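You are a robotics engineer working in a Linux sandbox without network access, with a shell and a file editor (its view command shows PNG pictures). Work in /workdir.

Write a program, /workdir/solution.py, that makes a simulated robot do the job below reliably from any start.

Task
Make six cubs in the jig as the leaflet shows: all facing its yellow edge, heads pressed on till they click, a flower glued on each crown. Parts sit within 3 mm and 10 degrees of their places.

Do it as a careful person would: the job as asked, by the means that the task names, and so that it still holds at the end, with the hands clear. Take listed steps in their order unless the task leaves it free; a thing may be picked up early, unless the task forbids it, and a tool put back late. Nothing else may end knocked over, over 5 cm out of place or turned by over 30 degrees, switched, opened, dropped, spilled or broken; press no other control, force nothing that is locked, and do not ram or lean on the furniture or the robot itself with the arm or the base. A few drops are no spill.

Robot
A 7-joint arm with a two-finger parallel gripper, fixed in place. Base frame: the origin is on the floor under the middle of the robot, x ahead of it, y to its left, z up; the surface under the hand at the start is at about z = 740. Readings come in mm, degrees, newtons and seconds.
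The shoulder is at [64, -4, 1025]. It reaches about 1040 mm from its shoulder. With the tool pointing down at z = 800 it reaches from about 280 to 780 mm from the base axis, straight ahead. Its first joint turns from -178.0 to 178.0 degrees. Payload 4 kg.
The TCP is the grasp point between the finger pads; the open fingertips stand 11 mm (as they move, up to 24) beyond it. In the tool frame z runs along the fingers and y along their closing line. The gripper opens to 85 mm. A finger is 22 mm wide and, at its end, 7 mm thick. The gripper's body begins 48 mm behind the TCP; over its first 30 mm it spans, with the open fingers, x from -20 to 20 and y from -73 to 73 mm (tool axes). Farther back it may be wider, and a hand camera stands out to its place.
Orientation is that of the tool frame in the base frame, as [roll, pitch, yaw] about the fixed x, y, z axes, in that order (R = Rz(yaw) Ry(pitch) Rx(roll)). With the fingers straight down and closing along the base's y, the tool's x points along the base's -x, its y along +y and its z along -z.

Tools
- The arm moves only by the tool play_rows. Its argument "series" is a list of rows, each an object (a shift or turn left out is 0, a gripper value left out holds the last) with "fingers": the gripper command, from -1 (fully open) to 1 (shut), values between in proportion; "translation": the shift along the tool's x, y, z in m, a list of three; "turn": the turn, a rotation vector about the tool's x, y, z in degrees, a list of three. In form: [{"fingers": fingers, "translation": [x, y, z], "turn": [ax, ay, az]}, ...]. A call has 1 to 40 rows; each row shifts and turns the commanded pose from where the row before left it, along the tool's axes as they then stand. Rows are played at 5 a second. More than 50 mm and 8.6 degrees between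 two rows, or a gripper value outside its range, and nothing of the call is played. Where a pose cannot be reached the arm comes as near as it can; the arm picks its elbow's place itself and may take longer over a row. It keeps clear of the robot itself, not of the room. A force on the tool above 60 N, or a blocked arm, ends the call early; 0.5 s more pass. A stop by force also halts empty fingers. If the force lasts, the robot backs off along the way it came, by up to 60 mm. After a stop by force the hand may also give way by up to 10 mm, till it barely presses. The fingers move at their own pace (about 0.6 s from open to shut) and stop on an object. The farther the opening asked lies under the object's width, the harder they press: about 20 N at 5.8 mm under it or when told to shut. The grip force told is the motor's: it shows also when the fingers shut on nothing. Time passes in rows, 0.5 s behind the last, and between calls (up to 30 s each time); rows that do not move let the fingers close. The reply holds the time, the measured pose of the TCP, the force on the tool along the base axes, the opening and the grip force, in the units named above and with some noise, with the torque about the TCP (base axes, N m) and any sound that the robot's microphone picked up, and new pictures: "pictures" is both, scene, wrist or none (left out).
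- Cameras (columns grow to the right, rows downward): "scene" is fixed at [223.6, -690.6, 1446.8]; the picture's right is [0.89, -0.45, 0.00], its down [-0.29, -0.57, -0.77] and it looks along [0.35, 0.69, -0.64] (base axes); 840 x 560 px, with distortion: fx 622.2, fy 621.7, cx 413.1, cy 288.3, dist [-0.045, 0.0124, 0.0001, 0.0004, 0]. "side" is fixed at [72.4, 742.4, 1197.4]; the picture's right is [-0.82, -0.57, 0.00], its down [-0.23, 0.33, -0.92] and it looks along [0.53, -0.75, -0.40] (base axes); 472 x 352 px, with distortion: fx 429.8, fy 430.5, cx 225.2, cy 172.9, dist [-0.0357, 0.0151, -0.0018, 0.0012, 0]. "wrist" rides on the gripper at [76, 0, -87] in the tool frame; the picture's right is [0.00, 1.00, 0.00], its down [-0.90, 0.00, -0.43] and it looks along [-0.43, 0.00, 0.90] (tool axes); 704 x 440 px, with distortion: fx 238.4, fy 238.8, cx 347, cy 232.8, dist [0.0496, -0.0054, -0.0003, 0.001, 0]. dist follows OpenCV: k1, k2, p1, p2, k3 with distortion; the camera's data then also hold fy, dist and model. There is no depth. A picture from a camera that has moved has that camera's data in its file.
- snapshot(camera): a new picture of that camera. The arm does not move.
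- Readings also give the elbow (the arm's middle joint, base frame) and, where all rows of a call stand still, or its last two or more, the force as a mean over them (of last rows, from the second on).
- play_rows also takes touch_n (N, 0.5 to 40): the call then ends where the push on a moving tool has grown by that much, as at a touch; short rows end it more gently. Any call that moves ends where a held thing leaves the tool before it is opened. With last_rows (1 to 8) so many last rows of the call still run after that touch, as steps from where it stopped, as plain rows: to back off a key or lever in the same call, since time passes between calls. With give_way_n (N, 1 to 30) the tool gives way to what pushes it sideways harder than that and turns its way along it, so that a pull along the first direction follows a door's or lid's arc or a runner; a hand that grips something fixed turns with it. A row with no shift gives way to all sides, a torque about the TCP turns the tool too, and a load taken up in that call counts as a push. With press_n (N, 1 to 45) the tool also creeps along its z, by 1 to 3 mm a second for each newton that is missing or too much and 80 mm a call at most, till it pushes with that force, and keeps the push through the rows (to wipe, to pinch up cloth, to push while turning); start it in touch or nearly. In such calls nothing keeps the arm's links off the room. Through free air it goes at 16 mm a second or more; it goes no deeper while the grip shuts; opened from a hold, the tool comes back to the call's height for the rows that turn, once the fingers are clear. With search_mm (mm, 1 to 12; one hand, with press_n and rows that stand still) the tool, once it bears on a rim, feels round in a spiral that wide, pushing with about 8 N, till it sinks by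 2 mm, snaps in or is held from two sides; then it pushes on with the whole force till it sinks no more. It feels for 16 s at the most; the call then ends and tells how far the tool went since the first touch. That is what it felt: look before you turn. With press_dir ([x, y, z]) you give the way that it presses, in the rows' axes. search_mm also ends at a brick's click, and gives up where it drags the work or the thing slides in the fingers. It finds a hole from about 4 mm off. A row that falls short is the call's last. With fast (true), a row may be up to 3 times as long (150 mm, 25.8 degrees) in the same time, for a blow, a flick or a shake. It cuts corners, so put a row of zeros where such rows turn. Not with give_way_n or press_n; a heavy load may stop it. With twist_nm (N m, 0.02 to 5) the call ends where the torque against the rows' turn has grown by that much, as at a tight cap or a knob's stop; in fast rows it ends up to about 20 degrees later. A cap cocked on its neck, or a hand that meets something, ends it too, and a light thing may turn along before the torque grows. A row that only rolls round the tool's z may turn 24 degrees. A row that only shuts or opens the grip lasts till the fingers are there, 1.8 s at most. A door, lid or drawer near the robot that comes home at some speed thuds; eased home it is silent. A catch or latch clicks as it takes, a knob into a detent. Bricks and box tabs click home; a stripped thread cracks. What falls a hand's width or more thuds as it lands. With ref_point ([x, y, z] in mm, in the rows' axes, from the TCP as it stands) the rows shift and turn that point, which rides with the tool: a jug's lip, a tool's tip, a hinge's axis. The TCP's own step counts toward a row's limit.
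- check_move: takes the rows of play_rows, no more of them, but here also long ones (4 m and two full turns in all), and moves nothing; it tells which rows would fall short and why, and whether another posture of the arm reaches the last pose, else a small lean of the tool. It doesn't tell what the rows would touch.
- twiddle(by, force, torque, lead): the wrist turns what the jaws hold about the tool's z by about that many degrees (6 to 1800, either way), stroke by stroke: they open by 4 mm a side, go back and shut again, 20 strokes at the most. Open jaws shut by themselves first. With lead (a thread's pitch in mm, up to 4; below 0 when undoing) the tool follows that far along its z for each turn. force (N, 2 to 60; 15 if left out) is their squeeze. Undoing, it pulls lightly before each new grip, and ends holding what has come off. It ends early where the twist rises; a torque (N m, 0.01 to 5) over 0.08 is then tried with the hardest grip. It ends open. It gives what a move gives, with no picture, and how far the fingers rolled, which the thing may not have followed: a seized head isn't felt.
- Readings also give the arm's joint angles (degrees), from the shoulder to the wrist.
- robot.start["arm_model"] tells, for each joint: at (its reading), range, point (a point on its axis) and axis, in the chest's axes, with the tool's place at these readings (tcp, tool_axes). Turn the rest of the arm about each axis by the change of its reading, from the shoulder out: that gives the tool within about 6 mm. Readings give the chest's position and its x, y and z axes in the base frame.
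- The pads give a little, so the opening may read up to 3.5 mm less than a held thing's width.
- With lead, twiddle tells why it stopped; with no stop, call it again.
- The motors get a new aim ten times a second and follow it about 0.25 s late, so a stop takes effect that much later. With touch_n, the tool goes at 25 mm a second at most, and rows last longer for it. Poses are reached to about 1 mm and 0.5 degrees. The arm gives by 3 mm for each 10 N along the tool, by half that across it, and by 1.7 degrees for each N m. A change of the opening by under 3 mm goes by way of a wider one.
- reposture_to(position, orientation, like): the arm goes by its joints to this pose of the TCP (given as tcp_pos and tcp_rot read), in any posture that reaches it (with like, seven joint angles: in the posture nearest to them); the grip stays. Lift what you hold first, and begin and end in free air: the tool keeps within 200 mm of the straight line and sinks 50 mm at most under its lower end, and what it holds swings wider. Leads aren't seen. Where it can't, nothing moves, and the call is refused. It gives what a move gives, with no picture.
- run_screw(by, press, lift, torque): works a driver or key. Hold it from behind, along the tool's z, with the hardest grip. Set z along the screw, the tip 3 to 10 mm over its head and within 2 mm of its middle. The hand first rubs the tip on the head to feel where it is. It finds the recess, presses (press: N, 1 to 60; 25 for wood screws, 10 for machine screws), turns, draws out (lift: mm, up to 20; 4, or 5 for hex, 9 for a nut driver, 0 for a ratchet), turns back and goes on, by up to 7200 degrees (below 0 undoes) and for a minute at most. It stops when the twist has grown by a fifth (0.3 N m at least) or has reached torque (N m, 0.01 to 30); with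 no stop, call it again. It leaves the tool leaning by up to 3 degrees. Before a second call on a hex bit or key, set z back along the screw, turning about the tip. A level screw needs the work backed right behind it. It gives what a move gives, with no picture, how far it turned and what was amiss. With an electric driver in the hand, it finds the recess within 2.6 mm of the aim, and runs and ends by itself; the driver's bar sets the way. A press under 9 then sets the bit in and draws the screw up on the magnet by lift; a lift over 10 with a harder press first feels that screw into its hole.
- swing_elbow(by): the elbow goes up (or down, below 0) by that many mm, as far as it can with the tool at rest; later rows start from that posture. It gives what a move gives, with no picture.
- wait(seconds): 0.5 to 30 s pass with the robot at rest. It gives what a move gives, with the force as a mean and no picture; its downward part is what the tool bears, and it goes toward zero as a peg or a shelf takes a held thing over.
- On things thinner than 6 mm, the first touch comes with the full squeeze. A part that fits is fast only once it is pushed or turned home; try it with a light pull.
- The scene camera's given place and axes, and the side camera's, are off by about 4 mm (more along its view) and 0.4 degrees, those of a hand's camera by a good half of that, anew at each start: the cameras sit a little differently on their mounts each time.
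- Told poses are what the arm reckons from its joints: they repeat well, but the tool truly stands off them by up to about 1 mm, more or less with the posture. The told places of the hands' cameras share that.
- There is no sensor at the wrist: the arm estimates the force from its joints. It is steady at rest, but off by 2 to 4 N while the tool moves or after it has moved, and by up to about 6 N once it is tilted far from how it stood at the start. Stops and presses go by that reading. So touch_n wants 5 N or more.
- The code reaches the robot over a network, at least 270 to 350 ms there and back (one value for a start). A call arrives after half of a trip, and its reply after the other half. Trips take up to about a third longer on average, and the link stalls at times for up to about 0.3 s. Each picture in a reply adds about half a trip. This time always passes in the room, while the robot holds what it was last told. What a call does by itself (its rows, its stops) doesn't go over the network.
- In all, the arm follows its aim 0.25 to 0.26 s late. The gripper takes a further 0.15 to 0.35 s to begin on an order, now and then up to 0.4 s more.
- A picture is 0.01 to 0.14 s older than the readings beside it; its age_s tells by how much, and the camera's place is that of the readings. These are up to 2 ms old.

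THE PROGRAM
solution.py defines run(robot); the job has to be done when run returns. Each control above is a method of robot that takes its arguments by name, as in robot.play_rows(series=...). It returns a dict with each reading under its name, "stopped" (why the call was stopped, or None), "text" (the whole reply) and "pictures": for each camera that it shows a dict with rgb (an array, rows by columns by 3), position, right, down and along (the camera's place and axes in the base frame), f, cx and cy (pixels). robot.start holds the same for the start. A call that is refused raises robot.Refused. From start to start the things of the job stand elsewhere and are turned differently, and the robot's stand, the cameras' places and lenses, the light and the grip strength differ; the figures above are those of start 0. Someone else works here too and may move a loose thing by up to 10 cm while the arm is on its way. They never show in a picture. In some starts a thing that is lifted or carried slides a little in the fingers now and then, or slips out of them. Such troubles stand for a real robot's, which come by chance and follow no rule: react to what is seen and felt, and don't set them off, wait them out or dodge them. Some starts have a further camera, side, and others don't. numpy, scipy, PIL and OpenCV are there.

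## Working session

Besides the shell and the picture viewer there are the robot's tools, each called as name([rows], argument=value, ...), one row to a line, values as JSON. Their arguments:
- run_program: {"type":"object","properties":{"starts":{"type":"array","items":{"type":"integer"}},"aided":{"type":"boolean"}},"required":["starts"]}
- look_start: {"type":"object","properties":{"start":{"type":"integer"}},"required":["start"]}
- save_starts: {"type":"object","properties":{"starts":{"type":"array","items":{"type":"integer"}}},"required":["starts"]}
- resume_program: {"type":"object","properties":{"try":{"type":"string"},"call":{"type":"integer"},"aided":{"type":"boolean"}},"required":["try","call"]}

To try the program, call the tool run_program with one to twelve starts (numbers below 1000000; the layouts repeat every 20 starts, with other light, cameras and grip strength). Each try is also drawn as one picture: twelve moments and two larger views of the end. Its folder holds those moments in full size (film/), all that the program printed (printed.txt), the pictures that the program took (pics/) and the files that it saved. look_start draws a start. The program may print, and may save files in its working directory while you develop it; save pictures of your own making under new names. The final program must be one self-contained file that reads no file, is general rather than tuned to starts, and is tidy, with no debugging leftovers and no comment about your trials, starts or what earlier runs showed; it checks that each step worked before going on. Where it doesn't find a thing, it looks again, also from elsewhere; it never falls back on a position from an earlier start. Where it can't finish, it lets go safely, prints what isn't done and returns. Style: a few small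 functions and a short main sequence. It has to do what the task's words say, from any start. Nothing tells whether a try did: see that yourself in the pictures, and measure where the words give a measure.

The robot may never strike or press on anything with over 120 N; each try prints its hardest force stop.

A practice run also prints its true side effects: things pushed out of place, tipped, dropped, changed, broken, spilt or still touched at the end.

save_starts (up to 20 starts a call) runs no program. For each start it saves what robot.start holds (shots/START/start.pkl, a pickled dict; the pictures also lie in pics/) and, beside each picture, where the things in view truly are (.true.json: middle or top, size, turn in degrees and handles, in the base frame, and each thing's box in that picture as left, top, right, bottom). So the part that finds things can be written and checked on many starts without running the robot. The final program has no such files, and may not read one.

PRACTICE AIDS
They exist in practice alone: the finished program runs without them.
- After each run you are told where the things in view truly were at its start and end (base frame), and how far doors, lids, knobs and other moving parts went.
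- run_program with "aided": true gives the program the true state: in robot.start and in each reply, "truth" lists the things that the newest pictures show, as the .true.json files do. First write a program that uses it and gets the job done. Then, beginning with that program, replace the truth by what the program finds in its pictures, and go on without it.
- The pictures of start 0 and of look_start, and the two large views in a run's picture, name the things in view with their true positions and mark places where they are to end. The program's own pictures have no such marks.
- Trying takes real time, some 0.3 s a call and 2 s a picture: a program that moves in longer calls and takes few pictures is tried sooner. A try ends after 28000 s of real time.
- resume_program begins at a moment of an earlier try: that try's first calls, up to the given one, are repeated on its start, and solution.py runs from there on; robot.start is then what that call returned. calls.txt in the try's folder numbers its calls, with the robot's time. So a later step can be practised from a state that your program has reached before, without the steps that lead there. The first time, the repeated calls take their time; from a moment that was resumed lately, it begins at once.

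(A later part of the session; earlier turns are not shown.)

```bash
cd /workdir/dev; wc -l sol.py tail.py; sed -n 1,420p sol.py
```

```text
  915 sol.py
   89 tail.py
 1004 total
"""Makes six cubs in the jig: the bodies, then the heads, then a glued flower on each crown.

Lengths are in mm and angles in degrees. A part's own frame has x toward its face and z up.
"""
from collections import namedtuple

import cv2
import numpy as np
from scipy import ndimage
from scipy.optimize import least_squares
from scipy.spatial import cKDTree
from scipy.spatial.transform import Rotation

TABLE = 740.0                       # nominal; a touch refines it
SHOULDER = np.array([60, 0, 1025])
UPPER_ARM, FOREARM, WRIST = 420.8, 314.3, 309.5     # the last from the wrist's middle to the TCP
CAMERA = np.array([76, 0, -87])
TRAVEL = 930                        # TCP height at which the hand clears the glue stand
HOVER = 55                          # the hand looks from this far back before it grips
BOARD, FRAMES = 14, 19.5            # over the table: the jig's board, the middle of its blue frames
POCKETS = np.array([[x, y, 0] for x in (31.1, -31.1) for y in (64, 0, -64)])
NECK, CROWN = 37, 14.4              # from the board up to a head's middle, from there up to its crown
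NOZZLE = np.array([0, 0, -78.4])    # from where the bottle is gripped
HOLD = 7.5                          # seconds; the leaflet asks for 6
FRESH = 38                          # seconds for which a dab is wet enough to go for a flower
UP = np.array([0, 0, 1.0])


class Setback(Exception):
    """A step did not work out; it may be tried again."""


# ---------------------------------------------------------------- geometry

def wrap(angle, period=360):
    return (angle + period / 2) % period - period / 2


def ramp(value, low, high):
    return np.clip((value - low) / (high - low), 0, 1)


def about_z(yaw):
    return Rotation.from_rotvec(np.multiply.outer(yaw, UP), degrees=True)


def pointing(yaw, tilt=0):
    """The tool pointing down with its camera toward yaw, and its fingers swung that way by tilt."""
    return Rotation.from_euler("xyz", np.stack(np.broadcast_arrays(180, -tilt, yaw), axis=-1), degrees=True)


def bearing(place):
    return np.degrees(np.arctan2(place[1], place[0]))


def apart(a, b):
    return np.linalg.norm(np.subtract(a, b)[..., :2], axis=-1)


def level_grid(centre, reach, step):
    """Points of a level patch round centre; rows run along x, columns along y."""
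    x, y = np.meshgrid(*[np.arange(-r, r + step / 2, step) for r in np.broadcast_to(reach, 2)], indexing="ij")
    return np.dstack([x, y, 0 * x]) + centre


class Pose(namedtuple("Pose", "place turn")):
    def apply(self, points):
        return self.turn.apply(points) + self.place

    def __mul__(self, other):
        return Pose(self.apply(other.place), self.turn * other.turn)

    def inverse(self):
        return Pose(-self.turn.inv().apply(self.place), self.turn.inv())

    def nudged(self, by):
        return Pose(self.place + by[:3], Rotation.from_rotvec(by[3:], degrees=True) * self.turn)

    def raised(self, by):
        return Pose(self.place + by * UP, self.turn)

    def backed(self, by):
        return Pose(self.apply(-by * UP), self.turn)

    @property
    def yaw(self):
        return bearing(self.turn.apply([1, 0, 0]))

    @property
    def lean(self):
        return np.degrees(np.arccos(np.clip(self.turn.apply(UP)[2], -1, 1)))


# ---------------------------------------------------------------- shapes: lists of convex pieces with their colours

def lump(centre, radii, roundness=1.0):
    """Points on an ellipsoid; with less roundness it tends to an upright cylinder."""
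    around, up = np.radians(np.mgrid[0:360:15, -84:85:14]).reshape(2, -1)
    ring, height = np.cos(up) ** roundness, np.sign(up) * abs(np.sin(up)) ** roundness
    return np.c_[ring * np.cos(around), ring * np.sin(around), height] * radii + centre


def pair(centre, radii):
    return [(lump(np.multiply(centre, [1, side, 1]), radii), "cream") for side in (1, -1)]


def box(centre, half):
    return np.mgrid[-1:2:2, -1:2:2, -1:2:2].reshape(3, -1).T * half + centre


def rings(*levels):
    """Points on a stack of level ellipses, each given by its height and two radii."""
    return np.vstack([lump([0, 0, z], [x, y, 0], 0) for z, x, y in levels])


# rise: height of the part's middle; core, span: radii that its colour fills and stays within, seen from above;
# opening: of the fingers round it; tips: their height over its middle; width: what they then read.
Kind = namedtuple("Kind", "name colour symmetry rise core span opening tips width shape")
BODY = Kind("body", "cream", 360, 15, 8, 16, 24, 7.5, 8.8, [
    (lump([0, 0, -6], [9.3, 12.3, 8.3], 0.7), "green"), (lump([0, 0, 1.7], [9.4, 11.6, 3.2], 0.6), "cream"),
    (lump([0, 0, 10.5], 4.5, 0.3), "cream"), (lump([-9.2, 0, -10.2], 2.8), "cream"),
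    *pair([1.3, 12.6, -1], [3.9, 3.7, 5.6]), *pair([8.3, 7.1, -11.6], [4.7, 4.1, 3.4])])
HEAD = Kind("head", "cream", 360, 14, 15, 23, 51, -8, 34.8, [
    (lump([0, 0, -0.7], [16.4, 19.9, 15.8], 0.9), "cream"), (lump([14.7, 0, -4.2], [3.6, 6.9, 4.6]), "cream"),
    *pair([0, 16.6, 9.1], [3, 3.6, 4.6])])
FLOWER = Kind("flower", "purple", 72, 4, 7, 12, 30, -4, 19.5, [(lump([0, 0, -1], [5, 5, 2]), "purple")] + [
    (lump(about_z(yaw).apply([-5.7, 0, 0]), [4.3, 4.3, 2.6], 0.3), "purple") for yaw in range(0, 360, 72)])
BOTTLE = Kind("bottle", "grey", 360, 103, 0, 0, 60, -10, 36, [
    (rings((18, 7.9, 15.2), (14, 9.7, 16.7), (-8, 11.5, 19.2), (-25, 10.2, 18), (-37, 8.4, 12.8), (-47, 5.7, 6.7)), "grey"),
    (rings((-47, 6.5, 6.5), (-55, 6.5, 6.5)), "grey"), (rings((-56, 3.6, 3.6), (NOZZLE[2], 1, 1)), "grey"),
    (box([-10, 0, 4.5], [0, 10.5, 3]), "red"), (lump([-10, 0, -12], [0, 8.6, 6.4]), "red")])
STAND = [(box([0, 0, 6.2], [30.7, 41.5, 6.2]), "dark"), (box([-24, 0, 12.5], [5.6, 17, 0]), "white"),
         (box([0, 0, 71.5], [14.6, 22.9, 14.3]), "cream"), (box([0, 0, 40], [14.7, 23.8, 29]), "dark"),
         (rings((121, 7.9, 15.2), (117, 9.7, 16.7), (95, 11.5, 19.2), (86, 10, 18)), "grey")]


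def surface(kind):
    return np.vstack([points for points, _ in kind.shape])


def fingertip(width):
    """How far the fingertips stand beyond the TCP."""
    return np.interp(width, [0, 35, 60, 85], [24, 23.5, 19, 11])


# ---------------------------------------------------------------- pictures

class View:
    """A wrist picture, free of distortion, with the place of its camera."""

    def __init__(self, reply, tint, mount):
        picture = reply["pictures"]["wrist"]
        self.focal = np.array([picture["f"], picture["fy"]])
        self.middle = np.array([picture["cx"], picture["cy"]])
        lens = np.vstack([np.c_[np.diag(self.focal), self.middle], UP])
        self.rgb = cv2.undistort(picture["rgb"], lens, np.array(picture["dist"])).astype(np.float32)
        axes = np.column_stack([picture[name] for name in ("right", "down", "along")])
        self.told = Pose(np.array(picture["position"]), Rotation.from_matrix(axes))
        self.tint = tint
        self.set_mount(mount)
        self.clear = (self.past_the_gripper(reply) & self.rgb.any(axis=2)).astype(np.float32)

    def set_mount(self, mount):
        """Correct the told place by how the camera is shifted and turned on its mount."""
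        self.origin = self.told.apply(mount[:3])
        self.axes = (self.told.turn * Rotation.from_rotvec(mount[3:], degrees=True)).as_matrix()

    def past_the_gripper(self, reply):
        tool = Rotation.from_euler("xyz", reply["tcp_rot"], degrees=True).as_matrix()
        flat = (np.dstack(np.meshgrid(*map(np.arange, self.rgb.shape[1::-1]))) - self.middle) / self.focal
        rays = np.dstack([flat, np.ones(flat.shape[:2])]) @ (self.axes.T @ tool)
        eye = (self.origin - reply["tcp_pos"]) @ tool
        near, far = (eye + rays * (x - eye[0]) / np.minimum(rays[..., :1], -1e-3) for x in (12, -12))
        back, gap = fingertip(reply["width"]) + 1.5 - near[..., 2], reply["width"] / 2 - 1
        finger = (back > 0) & (abs(far[..., 1]) > gap) & (abs(near[..., 1]) < gap + 14 + 0.45 * back)
        return ~finger & (near[..., 2] > -40)

    def project(self, points):
        seen = (points - self.origin) @ self.axes
        return seen[..., :2] / np.maximum(seen[..., 2:], 1) * self.focal + self.middle

    def sample(self, image, grid):
        return pick(image, self.project(grid))

    def chroma(self):
        """Redness and blueness against green, less the camera's colour cast."""
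        red, green, blue = np.log(cv2.GaussianBlur(self.rgb, (0, 0), 0.6) + 4).transpose(2, 0, 1)
        return red - green - self.tint[0], blue - green - self.tint[1]

    def colour(self, name):
        """How much each pixel has of a colour, from 0 to 1."""
        red, blue = self.chroma()
        burnt = ramp(self.rgb[..., 1], 235, 253)
        if name == "cream":
            warm = np.maximum(ramp(red - blue, 0.04, 0.11), ramp(self.rgb[..., 0], 243, 252))
            share = warm * ramp(red, 0.08 * burnt - 0.13, -0.02) * ramp(red - blue, 0.42, 0.3) * ramp(blue, 0.15, 0.05)
        elif name == "green":
            share = ramp(red - 0.06 * burnt, -0.07, -0.12) * ramp(blue, -0.03, -0.08) * ramp(red, -0.5, -0.4)
        elif name == "purple":
            share = ramp(blue, 0.1, 0.4) * ramp(red, 0, 0.1)
        elif name == "blue":
            share = ramp(blue - red, 0, 0.6) * ramp(blue, 0, 0.15)
        elif name == "yellow":
            share = ramp(blue, -0.45, -0.6)
        else:
            usual = np.median(self.rgb[..., 1][self.clear > 0])
            share = ramp(self.rgb[..., 1] / usual, 0.8, 0.65) * ramp(abs(red) + abs(blue), 0.3, 0.2)
        return (share * self.clear).astype(np.float32)


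def pick(image, pixels):
    return cv2.remap(image, pixels.astype(np.float32), None, cv2.INTER_LINEAR)


def colour_cast(views):
    """The camera's colour cast, from the green of the table."""
    red, blue = np.hstack([np.array(view.chroma())[:, view.clear > 0] for view in views])
    mat = (red < -0.1) & (red < blue) & (blue < 0)
    return np.median(red[mat]) + 0.23, np.median(blue[mat]) + 0.175


def seen_anywhere(views, colour, grid):
    return np.max([view.sample(view.colour(colour), grid) for view in views], axis=0)


def ring_mean(image, inner, outer):
    radius = np.hypot(*np.mgrid[-int(outer):int(outer) + 1, -int(outer):int(outer) + 1])
    ring = ((inner <= radius) & (radius <= outer)).astype(np.float32)
    return cv2.filter2D(image, -1, ring / ring.sum())


def patches(views, colour, core, span, centre, reach):
    """Where the views agree on a round patch of a colour at the height of centre, the plainest first."""
    grid = level_grid(centre, reach, 2)
    total = weight = 0
    for view in views:
        share, clear = view.sample(view.colour(colour), grid), view.sample(view.clear, grid)
        steep = (view.origin[2] - centre[2]) / np.linalg.norm(grid - view.origin, axis=2)
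        trust = ramp(ring_mean(clear, 0, core / 2 + 2), 0.8, 1) * steep ** 3
        total += trust * (ring_mean(share, core / 6, core / 2) - 1.5 * ring_mean(share, span / 2, span / 2 + 2))
        weight += trust
    score = total / (weight + 0.01)
    peaks = (score == ndimage.maximum_filter(score, span | 1)) & (score > 0.3)
    return list(grid[peaks][np.argsort(-score[peaks])])


def outline(shape, pose, view):
    """The visible edge of a shape: points in the shape's own frame, and their outward normals in the picture."""
    flat = [view.project(pose.apply(points)).astype(np.float32) for points, _ in shape]
    hulls = [cv2.convexHull(pixels, returnPoints=False).ravel() for pixels in flat]
    depth = [np.linalg.norm(pose.apply(points.mean(axis=0)) - view.origin) for points, _ in shape]
    edge = []
    for i, (points, colour) in enumerate(shape):
        ring = np.r_[hulls[i], hulls[i][0]]
        length = np.r_[0, np.cumsum(np.linalg.norm(np.diff(flat[i][ring], axis=0), axis=1))]
        marks = np.linspace(0, length[-1], int(np.clip(length[-1] / 1.5, 8, 200)), endpoint=False)
        rim = np.column_stack([np.interp(marks, length, column) for column in np.c_[points, flat[i]][ring].T])
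        normals = (np.roll(rim[:, 3:], -1, axis=0) - np.roll(rim[:, 3:], 1, axis=0)) @ [[0, -1], [1, 0]]
        normals /= np.linalg.norm(normals, axis=1, keepdims=True) + 1e-9
        seen = np.ones(len(rim), bool)
        for j, (_, other) in enumerate(shape):
            if j != i and (other == colour or depth[j] < depth[i]):
                hull = flat[j][hulls[j]]
                seen &= [cv2.pointPolygonTest(hull, spot, False) < 0 for spot in rim[:, 3:] + normals]
        edge.append(np.c_[rim[:, :3], normals][seen])
    return np.hsplit(np.vstack(edge), [3])


def nearest_edges(view, pixels, normals, reach):
    """For each outline point: how far along its normal the colour changes most, and how plainly (0 to 1)."""
    steps = np.linspace(-reach, reach, 41)
    spots = pixels + np.multiply.outer(steps, normals)
    change = pick(view.rgb, spots - 0.8 * normals) - pick(view.rgb, spots + 0.8 * normals)
    size = np.square(change @ [[1, 0, 0], [-1, -0.7, 0.3], [0, 0.7, 0]]).sum(axis=-1)
    profile = np.log1p(size / 40) * pick(view.clear, spots + 2 * normals)
    return steps[profile.argmax(axis=0)], ramp(profile.max(axis=0), 0.5, 1.8)


def fit(shape, views, start, doubt, reaches=(5, 3.5, 2.5, 2, 1.5)):
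    """Move a shape till its outline lies on the pictures' edges; doubt is how far off it may be along and about x, y, z.

    Gives the pose, and the share of the outline that lies on an edge in the last view."""
    shift, prior = np.zeros(6), np.square(doubt) ** -1.0
    for reach in reaches:
        pose, rows = start.nudged(shift), []
        for view in views:
            points, normals = outline(shape, pose, view)
            pixels = view.project(pose.apply(points))
            moved = [view.project(start.nudged(shift + axis).apply(points)) - pixels for axis in np.eye(6) / 100]
            rows.append(np.column_stack([*(moved * normals).sum(axis=2) * 100, *nearest_edges(view, pixels, normals, reach)]))
        table, step = np.vstack(rows), np.zeros(6)
        slopes, gaps, plain = table[:, :6], table[:, 6], table[:, 7]
        for width in (reach, reach / 2, reach / 3):
            weights = plain / (1 + ((gaps - slopes @ step) / width) ** 2) ** 2
            step = np.linalg.solve(slopes.T * weights @ slopes + np.diag(prior), slopes.T @ (weights * gaps) - prior * shift)
        shift += step
    in_sight = pick(view.clear, (pixels + 2 * normals)[None]).sum()
    return start.nudged(shift), weights[-len(pixels):].sum() / max(in_sight, len(pixels) / 3)


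def best_fit(shape, views, starts, doubt, **options):
    return max((fit(shape, views, start, doubt, **options) for start in starts), key=lambda result: result[1])


def find_jig(views, table):
    """The middle of the six blue frames, turned so that x points to the yellow edge; None if they are not seen."""
    grid, patch = level_grid([600, 0, table + FRAMES], (350, 500), 2), level_grid([0, 0, 0], 110, 2)
    blue, best, jig = seen_anywhere(views, "blue", grid), 0.3, None
    for yaw in range(-88, 92, 4):
        spots = patch @ about_z(yaw).as_matrix()
        frames = abs(abs(spots[:, :, None] - POCKETS).max(axis=3).min(axis=2) - 15) < 4
        pattern = (frames / frames.sum() - ~frames / (~frames).sum()).astype(np.float32)
        _, score, _, (column, row) = cv2.minMaxLoc(cv2.matchTemplate(blue, pattern, cv2.TM_CCORR))
        if score > best:
            best, jig = score, Pose(grid[row + len(patch) // 2, column + len(patch) // 2], about_z(yaw))
    if jig is None:
        return None
    sides = [jig.apply(level_grid([x, 0, -5], (6, 80), 2).reshape(-1, 3))[None] for x in (60, -60)]
    front, back = (seen_anywhere(views, "yellow", side).mean() for side in sides)
    return Pose(jig.place, about_z(jig.yaw + 180 * (back > front)))


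def calibrate(views, jig):
    """Fit the camera's mount and the jig's pose to the blue frames as seen from several sides."""
    sights = []
    for view in views:
        blue = view.colour("blue")
        for pocket in POCKETS:
            spot = jig.apply(pocket)
            for _ in range(3):
                grid = level_grid(spot, 27, 0.5)
                share = view.sample(blue, grid) + 1e-6
                spot = np.tensordot(share, grid, 2) / share.sum()
            if view.sample(view.clear, grid).mean() > 0.97 and share.mean() > 0.08:
                sights.append((view, pocket, view.project(spot)))

    def moved(guess):
        return jig.nudged([*guess[6:8], 0, 0, 0, guess[8]])

    def misfit(guess):
        for each in views:
            each.set_mount(guess[:6])
        errors = [each.project(moved(guess).apply(frame)) - pixel for each, frame, pixel in sights]
        return np.r_[np.ravel(errors) / 0.4, guess[:6] / [2, 2, 4, 0.25, 0.25, 0.25]]

    result = least_squares(misfit, np.zeros(9), loss="soft_l1")
    if len(sights) < 12 or np.median(abs(result.fun)) > 3:
        raise Setback("the jig's frames are not seen plainly")
    return result.x[:6], moved(result.x)


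# ---------------------------------------------------------------- the arm

class Arm:
    def __init__(self, robot):
        self.robot, self.reply = robot, robot.start
        self.aim = self.pose        # the commanded pose, from which rows count

    @property
    def pose(self):
        return Pose(np.array(self.reply["tcp_pos"]), Rotation.from_euler("xyz", self.reply["tcp_rot"], degrees=True))

    @property
    def width(self):
        return self.reply["width"]

    def call(self, control, aim, **arguments):
        try:
            self.reply = control(**arguments)
        except self.robot.Refused as refusal:
            raise Setback(f"the arm refused a move: {refusal}") from None
        short = any(name.startswith("out of reach") for name in self.reply)
        self.aim = self.pose if short or self.reply["stopped"] else aim
        if self.reply["stopped"] and "touch_n" not in arguments:
            raise Setback(self.reply["stopped"])
        if short and np.linalg.norm(aim.place - self.pose.place) > 3:
            raise Setback("a place is out of the arm's reach")

    def coordinates(self, pose):
        """Place and angles of a pose, with the yaw counted the way that the last joint can go."""
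        roll, pitch, yaw = (pose.turn * pointing(0)).as_euler("xyz", degrees=True)
        twist = wrap(yaw - bearing(pose.place))
        if abs(twist) > 130:
            twist = wrap(twist - self.reply["joint angles"][6]) + self.reply["joint angles"][6]
        return np.r_[pose.place, roll, pitch, bearing(pose.place) + twist]

    def path(self, goals, step):
        """Poses on straight lines through the goals, from the commanded pose on."""
        poses = [self.aim]
        for goal in goals:
            start, end = self.coordinates(poses[-1]), self.coordinates(goal)
            count = max(np.linalg.norm(end[:3] - start[:3]) / step, np.linalg.norm(end[3:] - start[3:]) / 8)
            poses += [Pose(point[:3], Rotation.from_euler("xyz", point[3:], degrees=True) * pointing(0))
                      for point in np.linspace(start, end, int(count) + 2)[1:]]
        return poses

    def move(self, *goals, width=None, step=45, rest=0, **options):
        """Go through the goals, then stand for so many rows."""
        poses = self.path(goals, step)
        poses += poses[-1:] * rest
        rows = [{"translation": (shift / 1000).tolist(), "turn": turn.as_rotvec(degrees=True).tolist()}
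                for shift, turn in (before.inverse() * after for before, after in zip(poses, poses[1:]))]
        if width is not None:
            rows[0]["fingers"] = 1 - width / 42.5
        while len(rows) > 40:
            self.call(self.robot.play_rows, poses[30], series=rows[:30])
            rows, poses = rows[30:], poses[30:]
        self.call(self.robot.play_rows, poses[-1], series=rows, **options)

    def travel(self, goal, height=TRAVEL, **options):
        """Go to a pose by way of a height that clears what is on the table."""
        if apart(self.aim.place, goal.place) < 25 and (self.aim.turn.inv() * goal.turn).magnitude() < 0.3:
            return self.move(goal, **options)
        self.move(aloft(self.aim, height), aloft(goal, height), goal, **options)

    def feel(self, goal, force=6, step=10):
        """Go toward a pose till the tool touches something; gives how far above it the tool ended."""
        self.move(goal, step=step, touch_n=force)
        return self.pose.place[2] - goal.place[2]
```

```bash
cd /workdir/dev; sed -n 420,1000p sol.py
```

```text
    def press(self, force):
        """From a touch, bear down with about that force."""
        for _ in range(3):
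            missing = force - self.reply["wrist_force"][2]
            if missing > 1.5:
                self.move(self.aim.raised(-missing / 1.8))

    def grip(self, width):
        self.call(self.robot.play_rows, self.aim, series=[{"fingers": 1 - width / 42.5}])

    def wait(self, seconds):
        self.call(self.robot.wait, self.aim, seconds=seconds)

    def reposture(self, pose, elbow=0):
        """Go to a pose by the joints, with the elbow swung sideways by that angle."""
        base = bearing(pose.place) + elbow / 3
        twist = wrap(pose.yaw - base) if not elbow else -158 * np.sign(elbow)
        self.call(self.robot.reposture_to, pose, position=pose.place.tolist(),
                  orientation=pose.turn.as_euler("xyz", degrees=True).tolist(),
                  like=[float(angle) for angle in (base, 35, elbow, 70, -elbow, 70, twist)])

    def straighten(self):
        """Get back to the plain posture if the elbow has sunk, or the wrist is flipped or near its stop."""
        _, _, elbow, _, roll, bend, twist = self.reply["joint angles"]
        if abs(elbow) > 65 or abs(roll) > 100 or bend < 0 or abs(twist) > 140:
            self.travel(Pose(inboard(self.aim.place).place, self.aim.turn))
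            self.reposture(inboard(self.aim.place))


def aloft(pose, height=TRAVEL):
    return pose.raised(max(height - pose.place[2], 0))


def inboard(place):
    """A tool pose high up in free air, on the way to a place."""
    return Pose(np.r_[place[:2] * np.clip(apart(place, 0), 420, 600) / apart(place, 0), 990], pointing(bearing(place)))


def stretch(place, turn):
    """How far a tool pose lies outside of what the arm reaches with ease: too far, too near, or with a straight wrist."""
    along = turn.apply(UP)
    wrist = place - WRIST * along - SHOULDER
    span, out = np.linalg.norm(wrist, axis=-1), apart(wrist, 0)
    cosine = np.clip((span ** 2 + FOREARM ** 2 - UPPER_ARM ** 2) / (2 * span * FOREARM), -1, 1)
    slope = np.arctan2(wrist[..., 2], out) - np.arccos(cosine)
    bend = (along * wrist)[..., :2].sum(axis=-1) / out * np.sin(slope) - along[..., 2] * np.cos(slope)
    return np.maximum(np.maximum(span - 712, 275 - span), np.maximum(20 - 100 * bend, 0))


def over(spot, height):
    """A tool pose that puts the camera above a spot, looking down on it."""
    for tilt in range(10, 41, 5):
        turn = pointing(bearing(spot), tilt)
        place = np.array([*spot[:2], height]) - turn.apply(CAMERA)
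        if not stretch(place, turn):
            return Pose(place, turn)
    out = np.clip(np.hypot(*place[:2]), 380, 850) / np.hypot(*place[:2])
    return Pose(place * [out, out, 1], pointing(bearing(spot), 10 if out > 1 else 40))


# ---------------------------------------------------------------- choosing a grip

Part = namedtuple("Part", "kind pose view")


def finger_points(kind):
    """Points on the ends of the open fingers and on the way that they close, in the tool's frame."""
    inner, outer, tip = kind.width / 2 + 2, kind.opening / 2 + 7.5, fingertip(kind.opening)
    return np.array([[x, side * y, tip - back] for x in np.linspace(-11, 11, 7) for side in (1, -1)
                     for back, wider in ((0, 0), (6, 0), (12, 7), (24, 11)) for y in np.linspace(inner, outer + wider, 4)])


def hand_spheres(kind):
    """Centres and radii of spheres that cover the hand behind its fingertips."""
    half = kind.opening / 2
    sides = [[0, side * y, z, r] for side in (1, -1) for y, z, r in ((half + 6, 8, 12), (half + 18, -18, 17), (46, -55, 26))]
    return np.hsplit(np.array(sides + [[0, 0, -75, 42], [0, 0, -125, 46], [0, 0, -180, 50], [76, 0, -95, 32]]), [3])


def low_obstacles(part, table):
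    """Round a part: maps of the distance to rims and the like, and to other parts, each with the height that they reach."""
    view, grid = part.view, level_grid([*part.pose.place[:2], table + 10], 80, 1)
    own = np.zeros(view.clear.shape, np.float32)
    for points, _ in part.kind.shape:
        cv2.fillConvexPoly(own, cv2.convexHull(view.project(part.pose.apply(points)).round().astype(np.int32)), 1)
    own = ndimage.binary_dilation(view.sample(own, grid) > 0.3, iterations=3)
    around = ndimage.binary_dilation(own, iterations=5) & ~own
    floor = view.sample(view.colour("green"), grid) > 0.5
    if floor[around].mean() < 0.3:
        light = view.sample(view.rgb[..., 1], grid)
        floor = ndimage.binary_opening(own | (light > 0.85 * np.median(light[around])), iterations=4)
    taken = ndimage.binary_opening(~floor & ~own & (view.sample(view.clear, grid) > 0.5))
    parts = ndimage.binary_opening(taken & (view.sample(view.colour("cream"), grid) > 0.5), iterations=3)
    for mask, height in ((taken, 17), (parts, 38)):
        mask[0, 0] = True
        yield (ndimage.distance_transform_edt(~mask) - ndimage.distance_transform_edt(mask)).astype(np.float32), table + height


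def choose_grip(part, table, facing, tall, failed):
    """The best tool pose round a part, and whether the part can go to the jig as it is then held."""
    kind, (place, _) = part.kind, part.pose
    angle, tilt, slide = (a.ravel() for a in np.meshgrid(
        np.arange(0, 360, 6), [0, 8, 16, 23, 30, 36, 45, -10, -20], [0, -3, 3, -6, 6, -8, 8]))
    yaw = part.pose.yaw + angle
    turn, slope = pointing(yaw, tilt), np.radians(abs(tilt))
    tips = place + about_z(yaw).apply([1, 0, 0]) * slide[:, None] + np.outer(kind.tips + 11 * np.sin(slope), UP)
    tcp = tips - fingertip(kind.width) * turn.apply(UP)
    shallow = (11 * np.cos(slope) - slide * np.sign(tilt)) * np.tan(slope)
    twist = abs(wrap(yaw - bearing(place)))

    def placed(points):
        return points @ turn.as_matrix().transpose(0, 2, 1) + tcp[:, None]

    fingers, room = placed(finger_points(kind)), np.full(len(yaw), 99.0)
    for distance, top in low_obstacles(part, table):
        free = pick(distance, np.clip(fingers[..., 1::-1] - place[1::-1] + 80, 0, 160))
        room = np.minimum(room, np.where(fingers[..., 2] < top, free, 99).min(axis=1))
    centres, radii = hand_spheres(kind)
    for back in (0, HOVER):
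        room = np.minimum(room, (tall.query(placed(centres - back * UP))[0] - radii.T).min(axis=1) / 2 - 3)
    suits = {"body": abs(wrap(facing + angle)) < 115, "head": angle % 180 == 90, "flower": angle % 36 == 18}[kind.name]
    direct = suits & (tilt == 0) & (abs(slide) <= 3)
    reach = stretch(tcp, turn) + stretch((tcp - HOVER * turn.apply(UP)) * [1, 1, 0] + TRAVEL * UP, turn)
    cost = (np.maximum(4 - room, 0) ** 2 + 8 * ~direct + 0.1 * abs(tilt) + 0.06 * slide ** 2 + (twist / 80) ** 2
            + (0.1 if kind is HEAD else 1.5) * shallow ** 2 + 4 * (kind is FLOWER) * ~suits + 1e4 * (twist > 128) + 100 * reach)
    for other in failed:
        cost += 30 * (apart(tcp, other.place) < 12) * (abs(wrap(yaw - other.yaw, 180)) < 15)
    best = cost.argmin()
    return Pose(tcp[best], turn[best]), direct[best] and (room[best] > 2 or kind is not FLOWER)


# ---------------------------------------------------------------- the work

class Bench:
    """The arm at its table, with what it has found out there."""

    def __init__(self, robot):
        self.arm = Arm(robot)
        self.tint, self.mount, self.table = (0, 0), np.zeros(6), TABLE
        self.jig = self.stand = self.leaflet = self.clearings = self.tall = None
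        self.views, self.surveys = [], 0
        self.spots, self.failed = {}, []
        self.held = None            # the kind and the pose in the tool's frame of what the fingers hold
        self.built = {}             # (kind's name, pocket's number): the part
        self.dabbed = {}            # pocket's number: the time of its last dab

    def look(self, pose=None, **options):
        if pose is None:
            self.arm.move(rest=1, pictures="wrist")
        else:
            self.arm.travel(pose, rest=2, pictures="wrist", **options)
        return View(self.arm.reply, self.tint, self.mount)

    # -- finding things

    def survey(self):
        """Look over the whole table, each time from other places than the time before."""
        self.surveys += 1
        lanes = ((430, 0), (620, 20)) if self.surveys % 2 else ((380, 0), (640, 28))
        stops = [-420, -140, 140, 420] if self.surveys % 2 else [-450, -225, 0, 225, 450]
        self.arm.straighten()
        self.views = [self.look(Pose(np.array([x, side * y, 1000.0]), pointing(0, tilt)), width=85)
                      for (x, tilt), side in zip(lanes, (1, -1)) for y in stops]
        self.spots = {}

    def map_table(self):
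        """From the last survey: clear spots near the jig, and where the leaflet stands."""
        grid = level_grid([600, 0, self.table], (400, 600), 4)
        green = seen_anywhere(self.views, "green", grid) > 0.5
        room = 4 * ndimage.distance_transform_edt(ndimage.binary_closing(green))
        merit = (abs(apart(grid, 0) - 520) < 110) * (np.minimum(room, 75) - apart(grid, self.jig.place) / 20 + 99)
        self.clearings = []
        for _ in range(3):
            self.clearings.append(grid.reshape(-1, 3)[merit.argmax()])
            merit *= apart(grid, self.clearings[-1]) > 70
        behind = (apart(grid, self.jig.apply([-400, 0, 0])) < 280) & (grid[..., 0] > self.jig.place[0] + 200)
        leaflet = ndimage.binary_opening(~green & behind, np.ones((12, 40)))
        foot = grid[leaflet & (np.cumsum(leaflet, axis=0) == 1)]
        self.leaflet = np.vstack([grid[leaflet] + 15 * UP] + [foot + [0.45 * z, 0, z] for z in range(0, 260, 8)])
        self.map_tall()

    def map_tall(self):
        """Points on all that the hand has to keep clear of."""
        points = [self.leaflet, self.jig.place] + [part.pose.apply(surface(part.kind)) for part in self.built.values()]
        if self.stand:
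            points += [self.stand.apply(level_grid([0, 0, z], (15, 24), 6).reshape(-1, 3)) for z in range(10, 125, 8)]
        self.tall = cKDTree(np.vstack(points))

    def get_bearings(self):
        """Find the jig, feel the table's height, calibrate the camera and find the glue."""
        self.arm.reposture(Pose(np.array([430, -300, 1000.0]), pointing(0)))
        self.tint = (0, 0)
        self.survey()
        self.tint = colour_cast(self.views)
        for view in self.views:
            view.tint = self.tint
        self.jig = find_jig(self.views, self.table)
        if self.jig is None:
            raise Setback("the jig is not in sight")
        self.map_table()
        touch = Pose(self.clearings[0] + fingertip(0) * UP, pointing(0))
        self.arm.travel(touch.raised(20), width=0)
        miss = self.arm.feel(touch.raised(-12)) - 12
        if abs(miss) > 10:
            raise Setback("the table is not felt where it is seen")
        self.table, self.jig = self.table + miss, self.jig.raised(miss)
        close = [self.look(Pose(self.jig.place + pointing(yaw).apply([-20, 0, -height]), pointing(yaw)), width=85)
                 for yaw, height in ((-90, 75), (0, 90), (90, 75))]
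        self.mount, self.jig = calibrate(self.views + close, self.jig)
        self.find_stand()
        self.map_table()

    def find_stand(self):
        for spot in patches(self.views, "dark", 30, 55, np.array([650, 0, self.table + 12]), (280, 520))[:4]:
            view = self.look(over(spot - [90, 0, 0], self.table + 330), width=85)
            starts = [Pose(spot + [x, 0, -12], about_z(yaw)) for yaw in range(-45, 46, 15) for x in (-7, 7)]
            pose, share = best_fit(STAND, [view], starts, [9, 9, 0.5, 0.01, 0.01, 15], reaches=(9, 7, 5, 3, 2, 1.5))
            if share > 0.22:
                self.stand = pose
                return
        raise Setback("the glue is not in sight")

    def is_loose(self, spot):
        """Whether a spot may hold a part that is not yet built in."""
        built = any(apart(spot, part.pose.place) < 20 for part in self.built.values())
        return not built and self.tall.query(spot)[0] > 8 and apart(spot, 0) < 1000

    def examine(self, kind, spot):
        """Look down on a spot; gives the part of that kind at or near it, or None."""
        for _ in range(2):
            view = self.look(over(spot, self.table + 270), width=85)
            near = patches([view], kind.colour, kind.core, kind.span, np.r_[spot[:2], self.table + 2 + kind.rise], 130)
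            for place in sorted(filter(self.is_loose, near[:8]), key=lambda other: apart(other, spot))[:5]:
                starts = [Pose(place, about_z(yaw)) for yaw in range(0, kind.symmetry, 24)]
                pose, share = best_fit(kind.shape, [view], starts, [5, 5, 0.3, 0.01, 0.01, 20], reaches=(8, 5, 3.5, 2.5, 2, 1.5))
                if share > 0.36:
                    break
            else:
                return None
            if apart(pose.place, spot) < 30:
                break
            spot = pose.place
        return Part(kind, pose, view)

    def find(self, kind):
        """A loose part of a kind, from the spots that the survey shows; a new survey when these run out."""
        self.arm.straighten()
        for _ in range(3):
            if kind.name not in self.spots:
                centre = np.array([580, 0, self.table + 2 + kind.rise])
                spots = patches(self.views, kind.colour, kind.core, kind.span, centre, (380, 660))
                self.spots[kind.name] = list(filter(self.is_loose, spots))[:7 - sum(name == kind.name for name, _ in self.built)]
            spots = self.spots[kind.name]
            while spots:
                if part := self.examine(kind, spots[0]):
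                    spots[:] = [part.pose.place] + [spot for spot in spots if apart(spot, part.pose.place) > 15]
                    return part
                spots.pop(0)
            self.survey()
            self.map_table()
        raise Setback(f"no loose {kind.name} is in sight")

    # -- handling parts

    def take(self, part, hand):
        """Look again from close by, grip the part and lift it. A flower is so flat that the fingers feel for the floor."""
        kind, arm = part.kind, self.arm
        view = self.look(hand.backed(HOVER), width=kind.opening)
        pose, share = fit(kind.shape, [part.view, view], part.pose, [2, 2, 3, 0.01, 0.01, 5])
        if share < 0.25:
            raise Setback(f"the {kind.name} is no longer where it was")
        hand = pose * part.pose.inverse() * hand
        arm.move(hand.backed(32))
        arm.feel(hand.backed(-7 * (kind is FLOWER)))
        early = arm.pose.place[2] - hand.place[2]
        if early > 3.5:
            self.failed.append(hand)
            raise Setback(f"something is in the way round the {kind.name}")
        if kind is FLOWER:
            pose = pose.raised(early)
            arm.move(hand.raised(early + 1))
        arm.grip(0)
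        if not kind.width - 3 < arm.width < kind.opening - 4:
            self.failed.append(hand)
            raise Setback(f"the fingers missed the {kind.name}")
        place, turn = arm.pose.inverse() * pose
        self.held = kind, Pose(place * [1, 0, 1], turn)
        self.spots[kind.name].pop(0)
        arm.move(arm.aim.raised(25), step=10)

    def carry(self, hand, **options):
        """Bring the held thing to a tool pose, no higher than it takes to clear what stands on the way."""
        kind, held = self.held
        centres, radii = hand_spheres(kind)
        load = held.apply(surface(kind)[::7])
        way = np.array([pose.apply(np.vstack([centres, load])) - pose.place[2] * UP for pose in self.arm.path([hand], 12)])
        height, radii = self.table + 42 - way[..., 2].min(), np.r_[radii.ravel(), 0 * load[:, 0]]
        while height < TRAVEL + 40 and (self.tall.query(way + height * UP, distance_upper_bound=70)[0] - radii).min() < 12:
            height += 8
        self.arm.travel(hand, height, step=35, **options)

    def see_held(self):
        """From the newest picture: how the held thing sits in the fingers."""
        kind, held = self.held
        view, pose = View(self.arm.reply, self.tint, self.mount), self.arm.pose * held
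        if kind is BOTTLE:
            starts = [pose * Pose(np.array([0.4 * lean, 0, 0]), Rotation.from_euler("y", lean, degrees=True))
                      for lean in range(-10, 11, 5)]
            pose, share = best_fit(kind.shape, [view], starts, [3, 2, 1.5, 4, 5, 6], reaches=(6, 4, 3, 2, 1.5, 1.5))
        else:
            pose, share = fit(kind.shape, [view], pose, [2, 2, 0.3, 0.5, 0.5, 5])
        if self.arm.width < kind.width - 3 or share < 0.2:
            raise Setback(f"the {kind.name} is not in the fingers as it was")
        self.held = kind, self.arm.pose.inverse() * pose

    def line_up(self, target, above):
        """Bring the held thing above its target and look at it; gives the tool pose that puts it there."""
        self.carry((target * self.held[1].inverse()).raised(above), rest=2, pictures="wrist")
        self.see_held()
        return target * self.held[1].inverse()

    def let_go(self):
        """Open the fingers, draw back and look."""
        self.arm.grip(self.arm.width + 11)
        self.held = None
        return self.look(self.arm.aim.backed(40), step=20)

    def set_down(self):
        """Stand the held part on a clear spot."""
        kind, held = self.held
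        for spot in self.clearings:
            yaw = bearing(spot) - self.arm.pose.yaw + (self.arm.pose * held).yaw
            hands = [Pose(spot + kind.rise * UP, about_z(yaw + twist)) * held.inverse() for twist in (0, -45, 45, -80, 80, -110, 110)]
            hand = min(hands, key=lambda pose: stretch(*pose) + stretch(*pose.backed(40)))
            self.carry(hand.raised(25))
            if self.arm.feel(hand.raised(-4), force=5) < 11:
                self.let_go()
                return self.spots[kind.name].insert(0, spot)
        raise Setback("no spot is clear")

    def fetch(self, kind):
        """A part and a grip on it that suits the jig. One that lies awkwardly is first moved to a clear spot."""
        for _ in range(3):
            part = self.find(kind)
            hand, direct = choose_grip(part, self.table, self.jig.yaw, self.tall, self.failed)
            if direct:
                return part, hand
            self.take(part, hand)
            self.set_down()
        raise Setback(f"no good grip on a {kind.name}")

    def check(self, kind, pocket, target, view):
        """Note a part as built in if the picture shows it in its place."""
        turned = Pose(target.place, about_z(target.yaw + 180))
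        pose, share = best_fit(kind.shape, [view], [target, turned], [3, 3, 0.3, 0.5, 0.5, 8])
        if share < 0.22 or apart(pose.place, target.place) > 2.5 or abs(wrap(pose.yaw - target.yaw, kind.symmetry)) > 8:
            raise Setback(f"the {kind.name} does not sit as it should")
        self.built[kind.name, pocket] = Part(kind, Pose(pose.place, about_z(pose.yaw)), None)
        self.map_tall()

    def add_body(self, pocket):
        target = Pose(self.jig.apply(POCKETS[pocket] + [-1, 0, BOARD - FRAMES + BODY.rise]), self.jig.turn)
        self.take(*self.fetch(BODY))
        hand = self.line_up(target, 25)
        self.arm.move(hand.raised(13))
        self.arm.feel(hand.raised(-1), force=5)
        self.check(BODY, pocket, target, self.let_go())

    def add_head(self, pocket):
        target = Pose(np.r_[self.built["body", pocket].pose.place[:2], self.table + BOARD + NECK], self.jig.turn)
        self.take(*self.fetch(HEAD))
        hand = self.line_up(target, 30)
        self.arm.move(hand.raised(14))
        self.arm.feel(hand.raised(-3), force=10, step=2.5)
        if "snap" not in str(self.arm.reply.get("heard")):
            raise Setback("the head did not click")
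        self.check(HEAD, pocket, target, self.let_go())

    # -- glue

    def take_bottle(self):
        """Grip the bottle by its narrow sides, with the camera on the side of its label, and lift it out."""
        arm = self.arm
        grip = Pose(BOTTLE.rise * UP, pointing(180, -27)).backed(12)
        front = (self.stand * grip).backed(170)
        arm.travel(Pose(front.place, pointing(bearing(front.place), 15)), width=BOTTLE.opening)
        arm.reposture(front, elbow=45 if wrap(self.stand.yaw - bearing(self.stand.place)) > 5 else -45)
        view = self.look((self.stand * grip).backed(HOVER))
        stand, share = fit(STAND, [view], self.stand, [5, 5, 0.3, 0.01, 0.01, 5], reaches=(9, 6, 4, 2.5, 1.5))
        if share < 0.25:
            raise Setback("the glue is no longer where it was")
        self.stand = stand
        if arm.feel(stand * grip) > 2.5:
            raise Setback("something is in the way round the bottle")
        arm.grip(32)
        if not BOTTLE.width - 3 < arm.width < BOTTLE.width + 4:
            raise Setback("the fingers missed the bottle")
        self.held = BOTTLE, arm.pose.inverse() * stand.raised(BOTTLE.rise)
        arm.move(arm.aim.raised(90), step=15)

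    def return_bottle(self):
        arm = self.arm
        self.look(self.stand.raised(BOTTLE.rise + 90) * self.held[1].inverse(), height=self.table + 205)
        self.see_held()
        hand = self.stand.raised(BOTTLE.rise) * self.held[1].inverse()
        arm.move(hand.raised(45))
        if arm.feel(hand.raised(-2), force=5) > 10:
            raise Setback("the bottle does not go into its stand")
        arm.grip(BOTTLE.opening)
        self.held = None
        arm.move(arm.aim.backed(170))

    def dab(self, pocket, crown):
        """Take the bottle, touch a crown with its nozzle and put it back."""
        arm = self.arm
        self.take_bottle()
        turn = pointing(bearing(crown) + np.copysign(165, arm.reply["joint angles"][6]), -27)

        def nozzle_at(height):
            return Pose(crown + height * UP - turn.apply(self.held[1].apply(NOZZLE)), turn)

        self.look(nozzle_at(40), height=self.table + 205)
        self.see_held()
        arm.move(nozzle_at(8))
        self.dabbed[pocket] = arm.reply["time_s"]
        if abs(arm.feel(nozzle_at(-6), force=5, step=2.5) - 6) > 4.5:
            raise Setback("the nozzle did not meet the crown")
        self.return_bottle()

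    def add_flower(self, pocket):
        arm, head = self.arm, self.built["head", pocket].pose
        crown = head.place + CROWN * UP
        part, hand = self.fetch(FLOWER)
        if arm.reply["time_s"] > self.dabbed.get(pocket, -FRESH) + FRESH:
            self.dab(pocket, crown)
            arm.reposture(inboard(hand.place))
        self.take(part, hand)
        yaw = self.jig.yaw + 72 * round(wrap((arm.pose * self.held[1]).yaw - arm.pose.yaw - self.jig.yaw) / 72)
        target = Pose(crown + FLOWER.rise * UP, about_z(yaw))
        hand = self.line_up(target, 25)
        arm.move(hand.raised(8))
        arm.feel(hand.raised(-5), force=5)
        arm.press(10)
        arm.wait(HOLD)
        before, _ = fit(HEAD.shape, [self.look(hand)], head, [1, 1, 1, 0.01, 0.01, 1])
        after, _ = fit(HEAD.shape, [self.look(hand.raised(4))], before.raised(2), [0.05, 0.05, 5, 0.01, 0.01, 0.01])
        arm.feel(hand.raised(-1), force=5)
        if after.place[2] - before.place[2] < 1.8:
            del self.dabbed[pocket]
            raise Setback("the flower did not stick")
        self.check(FLOWER, pocket, target, self.let_go())

    # -- the order of things

    def missing(self):
        return [(kind.name, pocket) for kind in (BODY, HEAD, FLOWER) for pocket in range(len(POCKETS))
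                if (kind.name, pocket) not in self.built]

    def add_next(self):
        name, pocket = self.missing()[0]
        if pocket == 0 and name != "body" and name not in self.spots:
            self.survey()
            self.map_table()
        {"body": self.add_body, "head": self.add_head, "flower": self.add_flower}[name](pocket)

    def recover(self):
        """After a setback: put away what is held, and rise."""
        arm = self.arm
        if self.held and arm.width > self.held[0].width - 3:
            self.return_bottle() if self.held[0] is BOTTLE else self.set_down()
        self.held = None
        arm.move(arm.aim.backed(HOVER), width=min(arm.width + 4, 85), step=20)


def attempt(bench, step):
    """Try a step till it works; gives what went wrong last, or None."""
    trouble = None
    for _ in range(6):
        try:
            if trouble:
                bench.recover()
            return step()
        except Setback as setback:
            trouble = setback
    return trouble


def run(robot):
    bench = Bench(robot)
    trouble = attempt(bench, bench.get_bearings)
    while bench.missing() and not trouble:
        trouble = attempt(bench, bench.add_next)
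    attempt(bench, bench.recover)
    if trouble:
        print(f"Stopped: {trouble}. Not done:", ", ".join(f"{name} {pocket + 1}" for name, pocket in bench.missing()))
```

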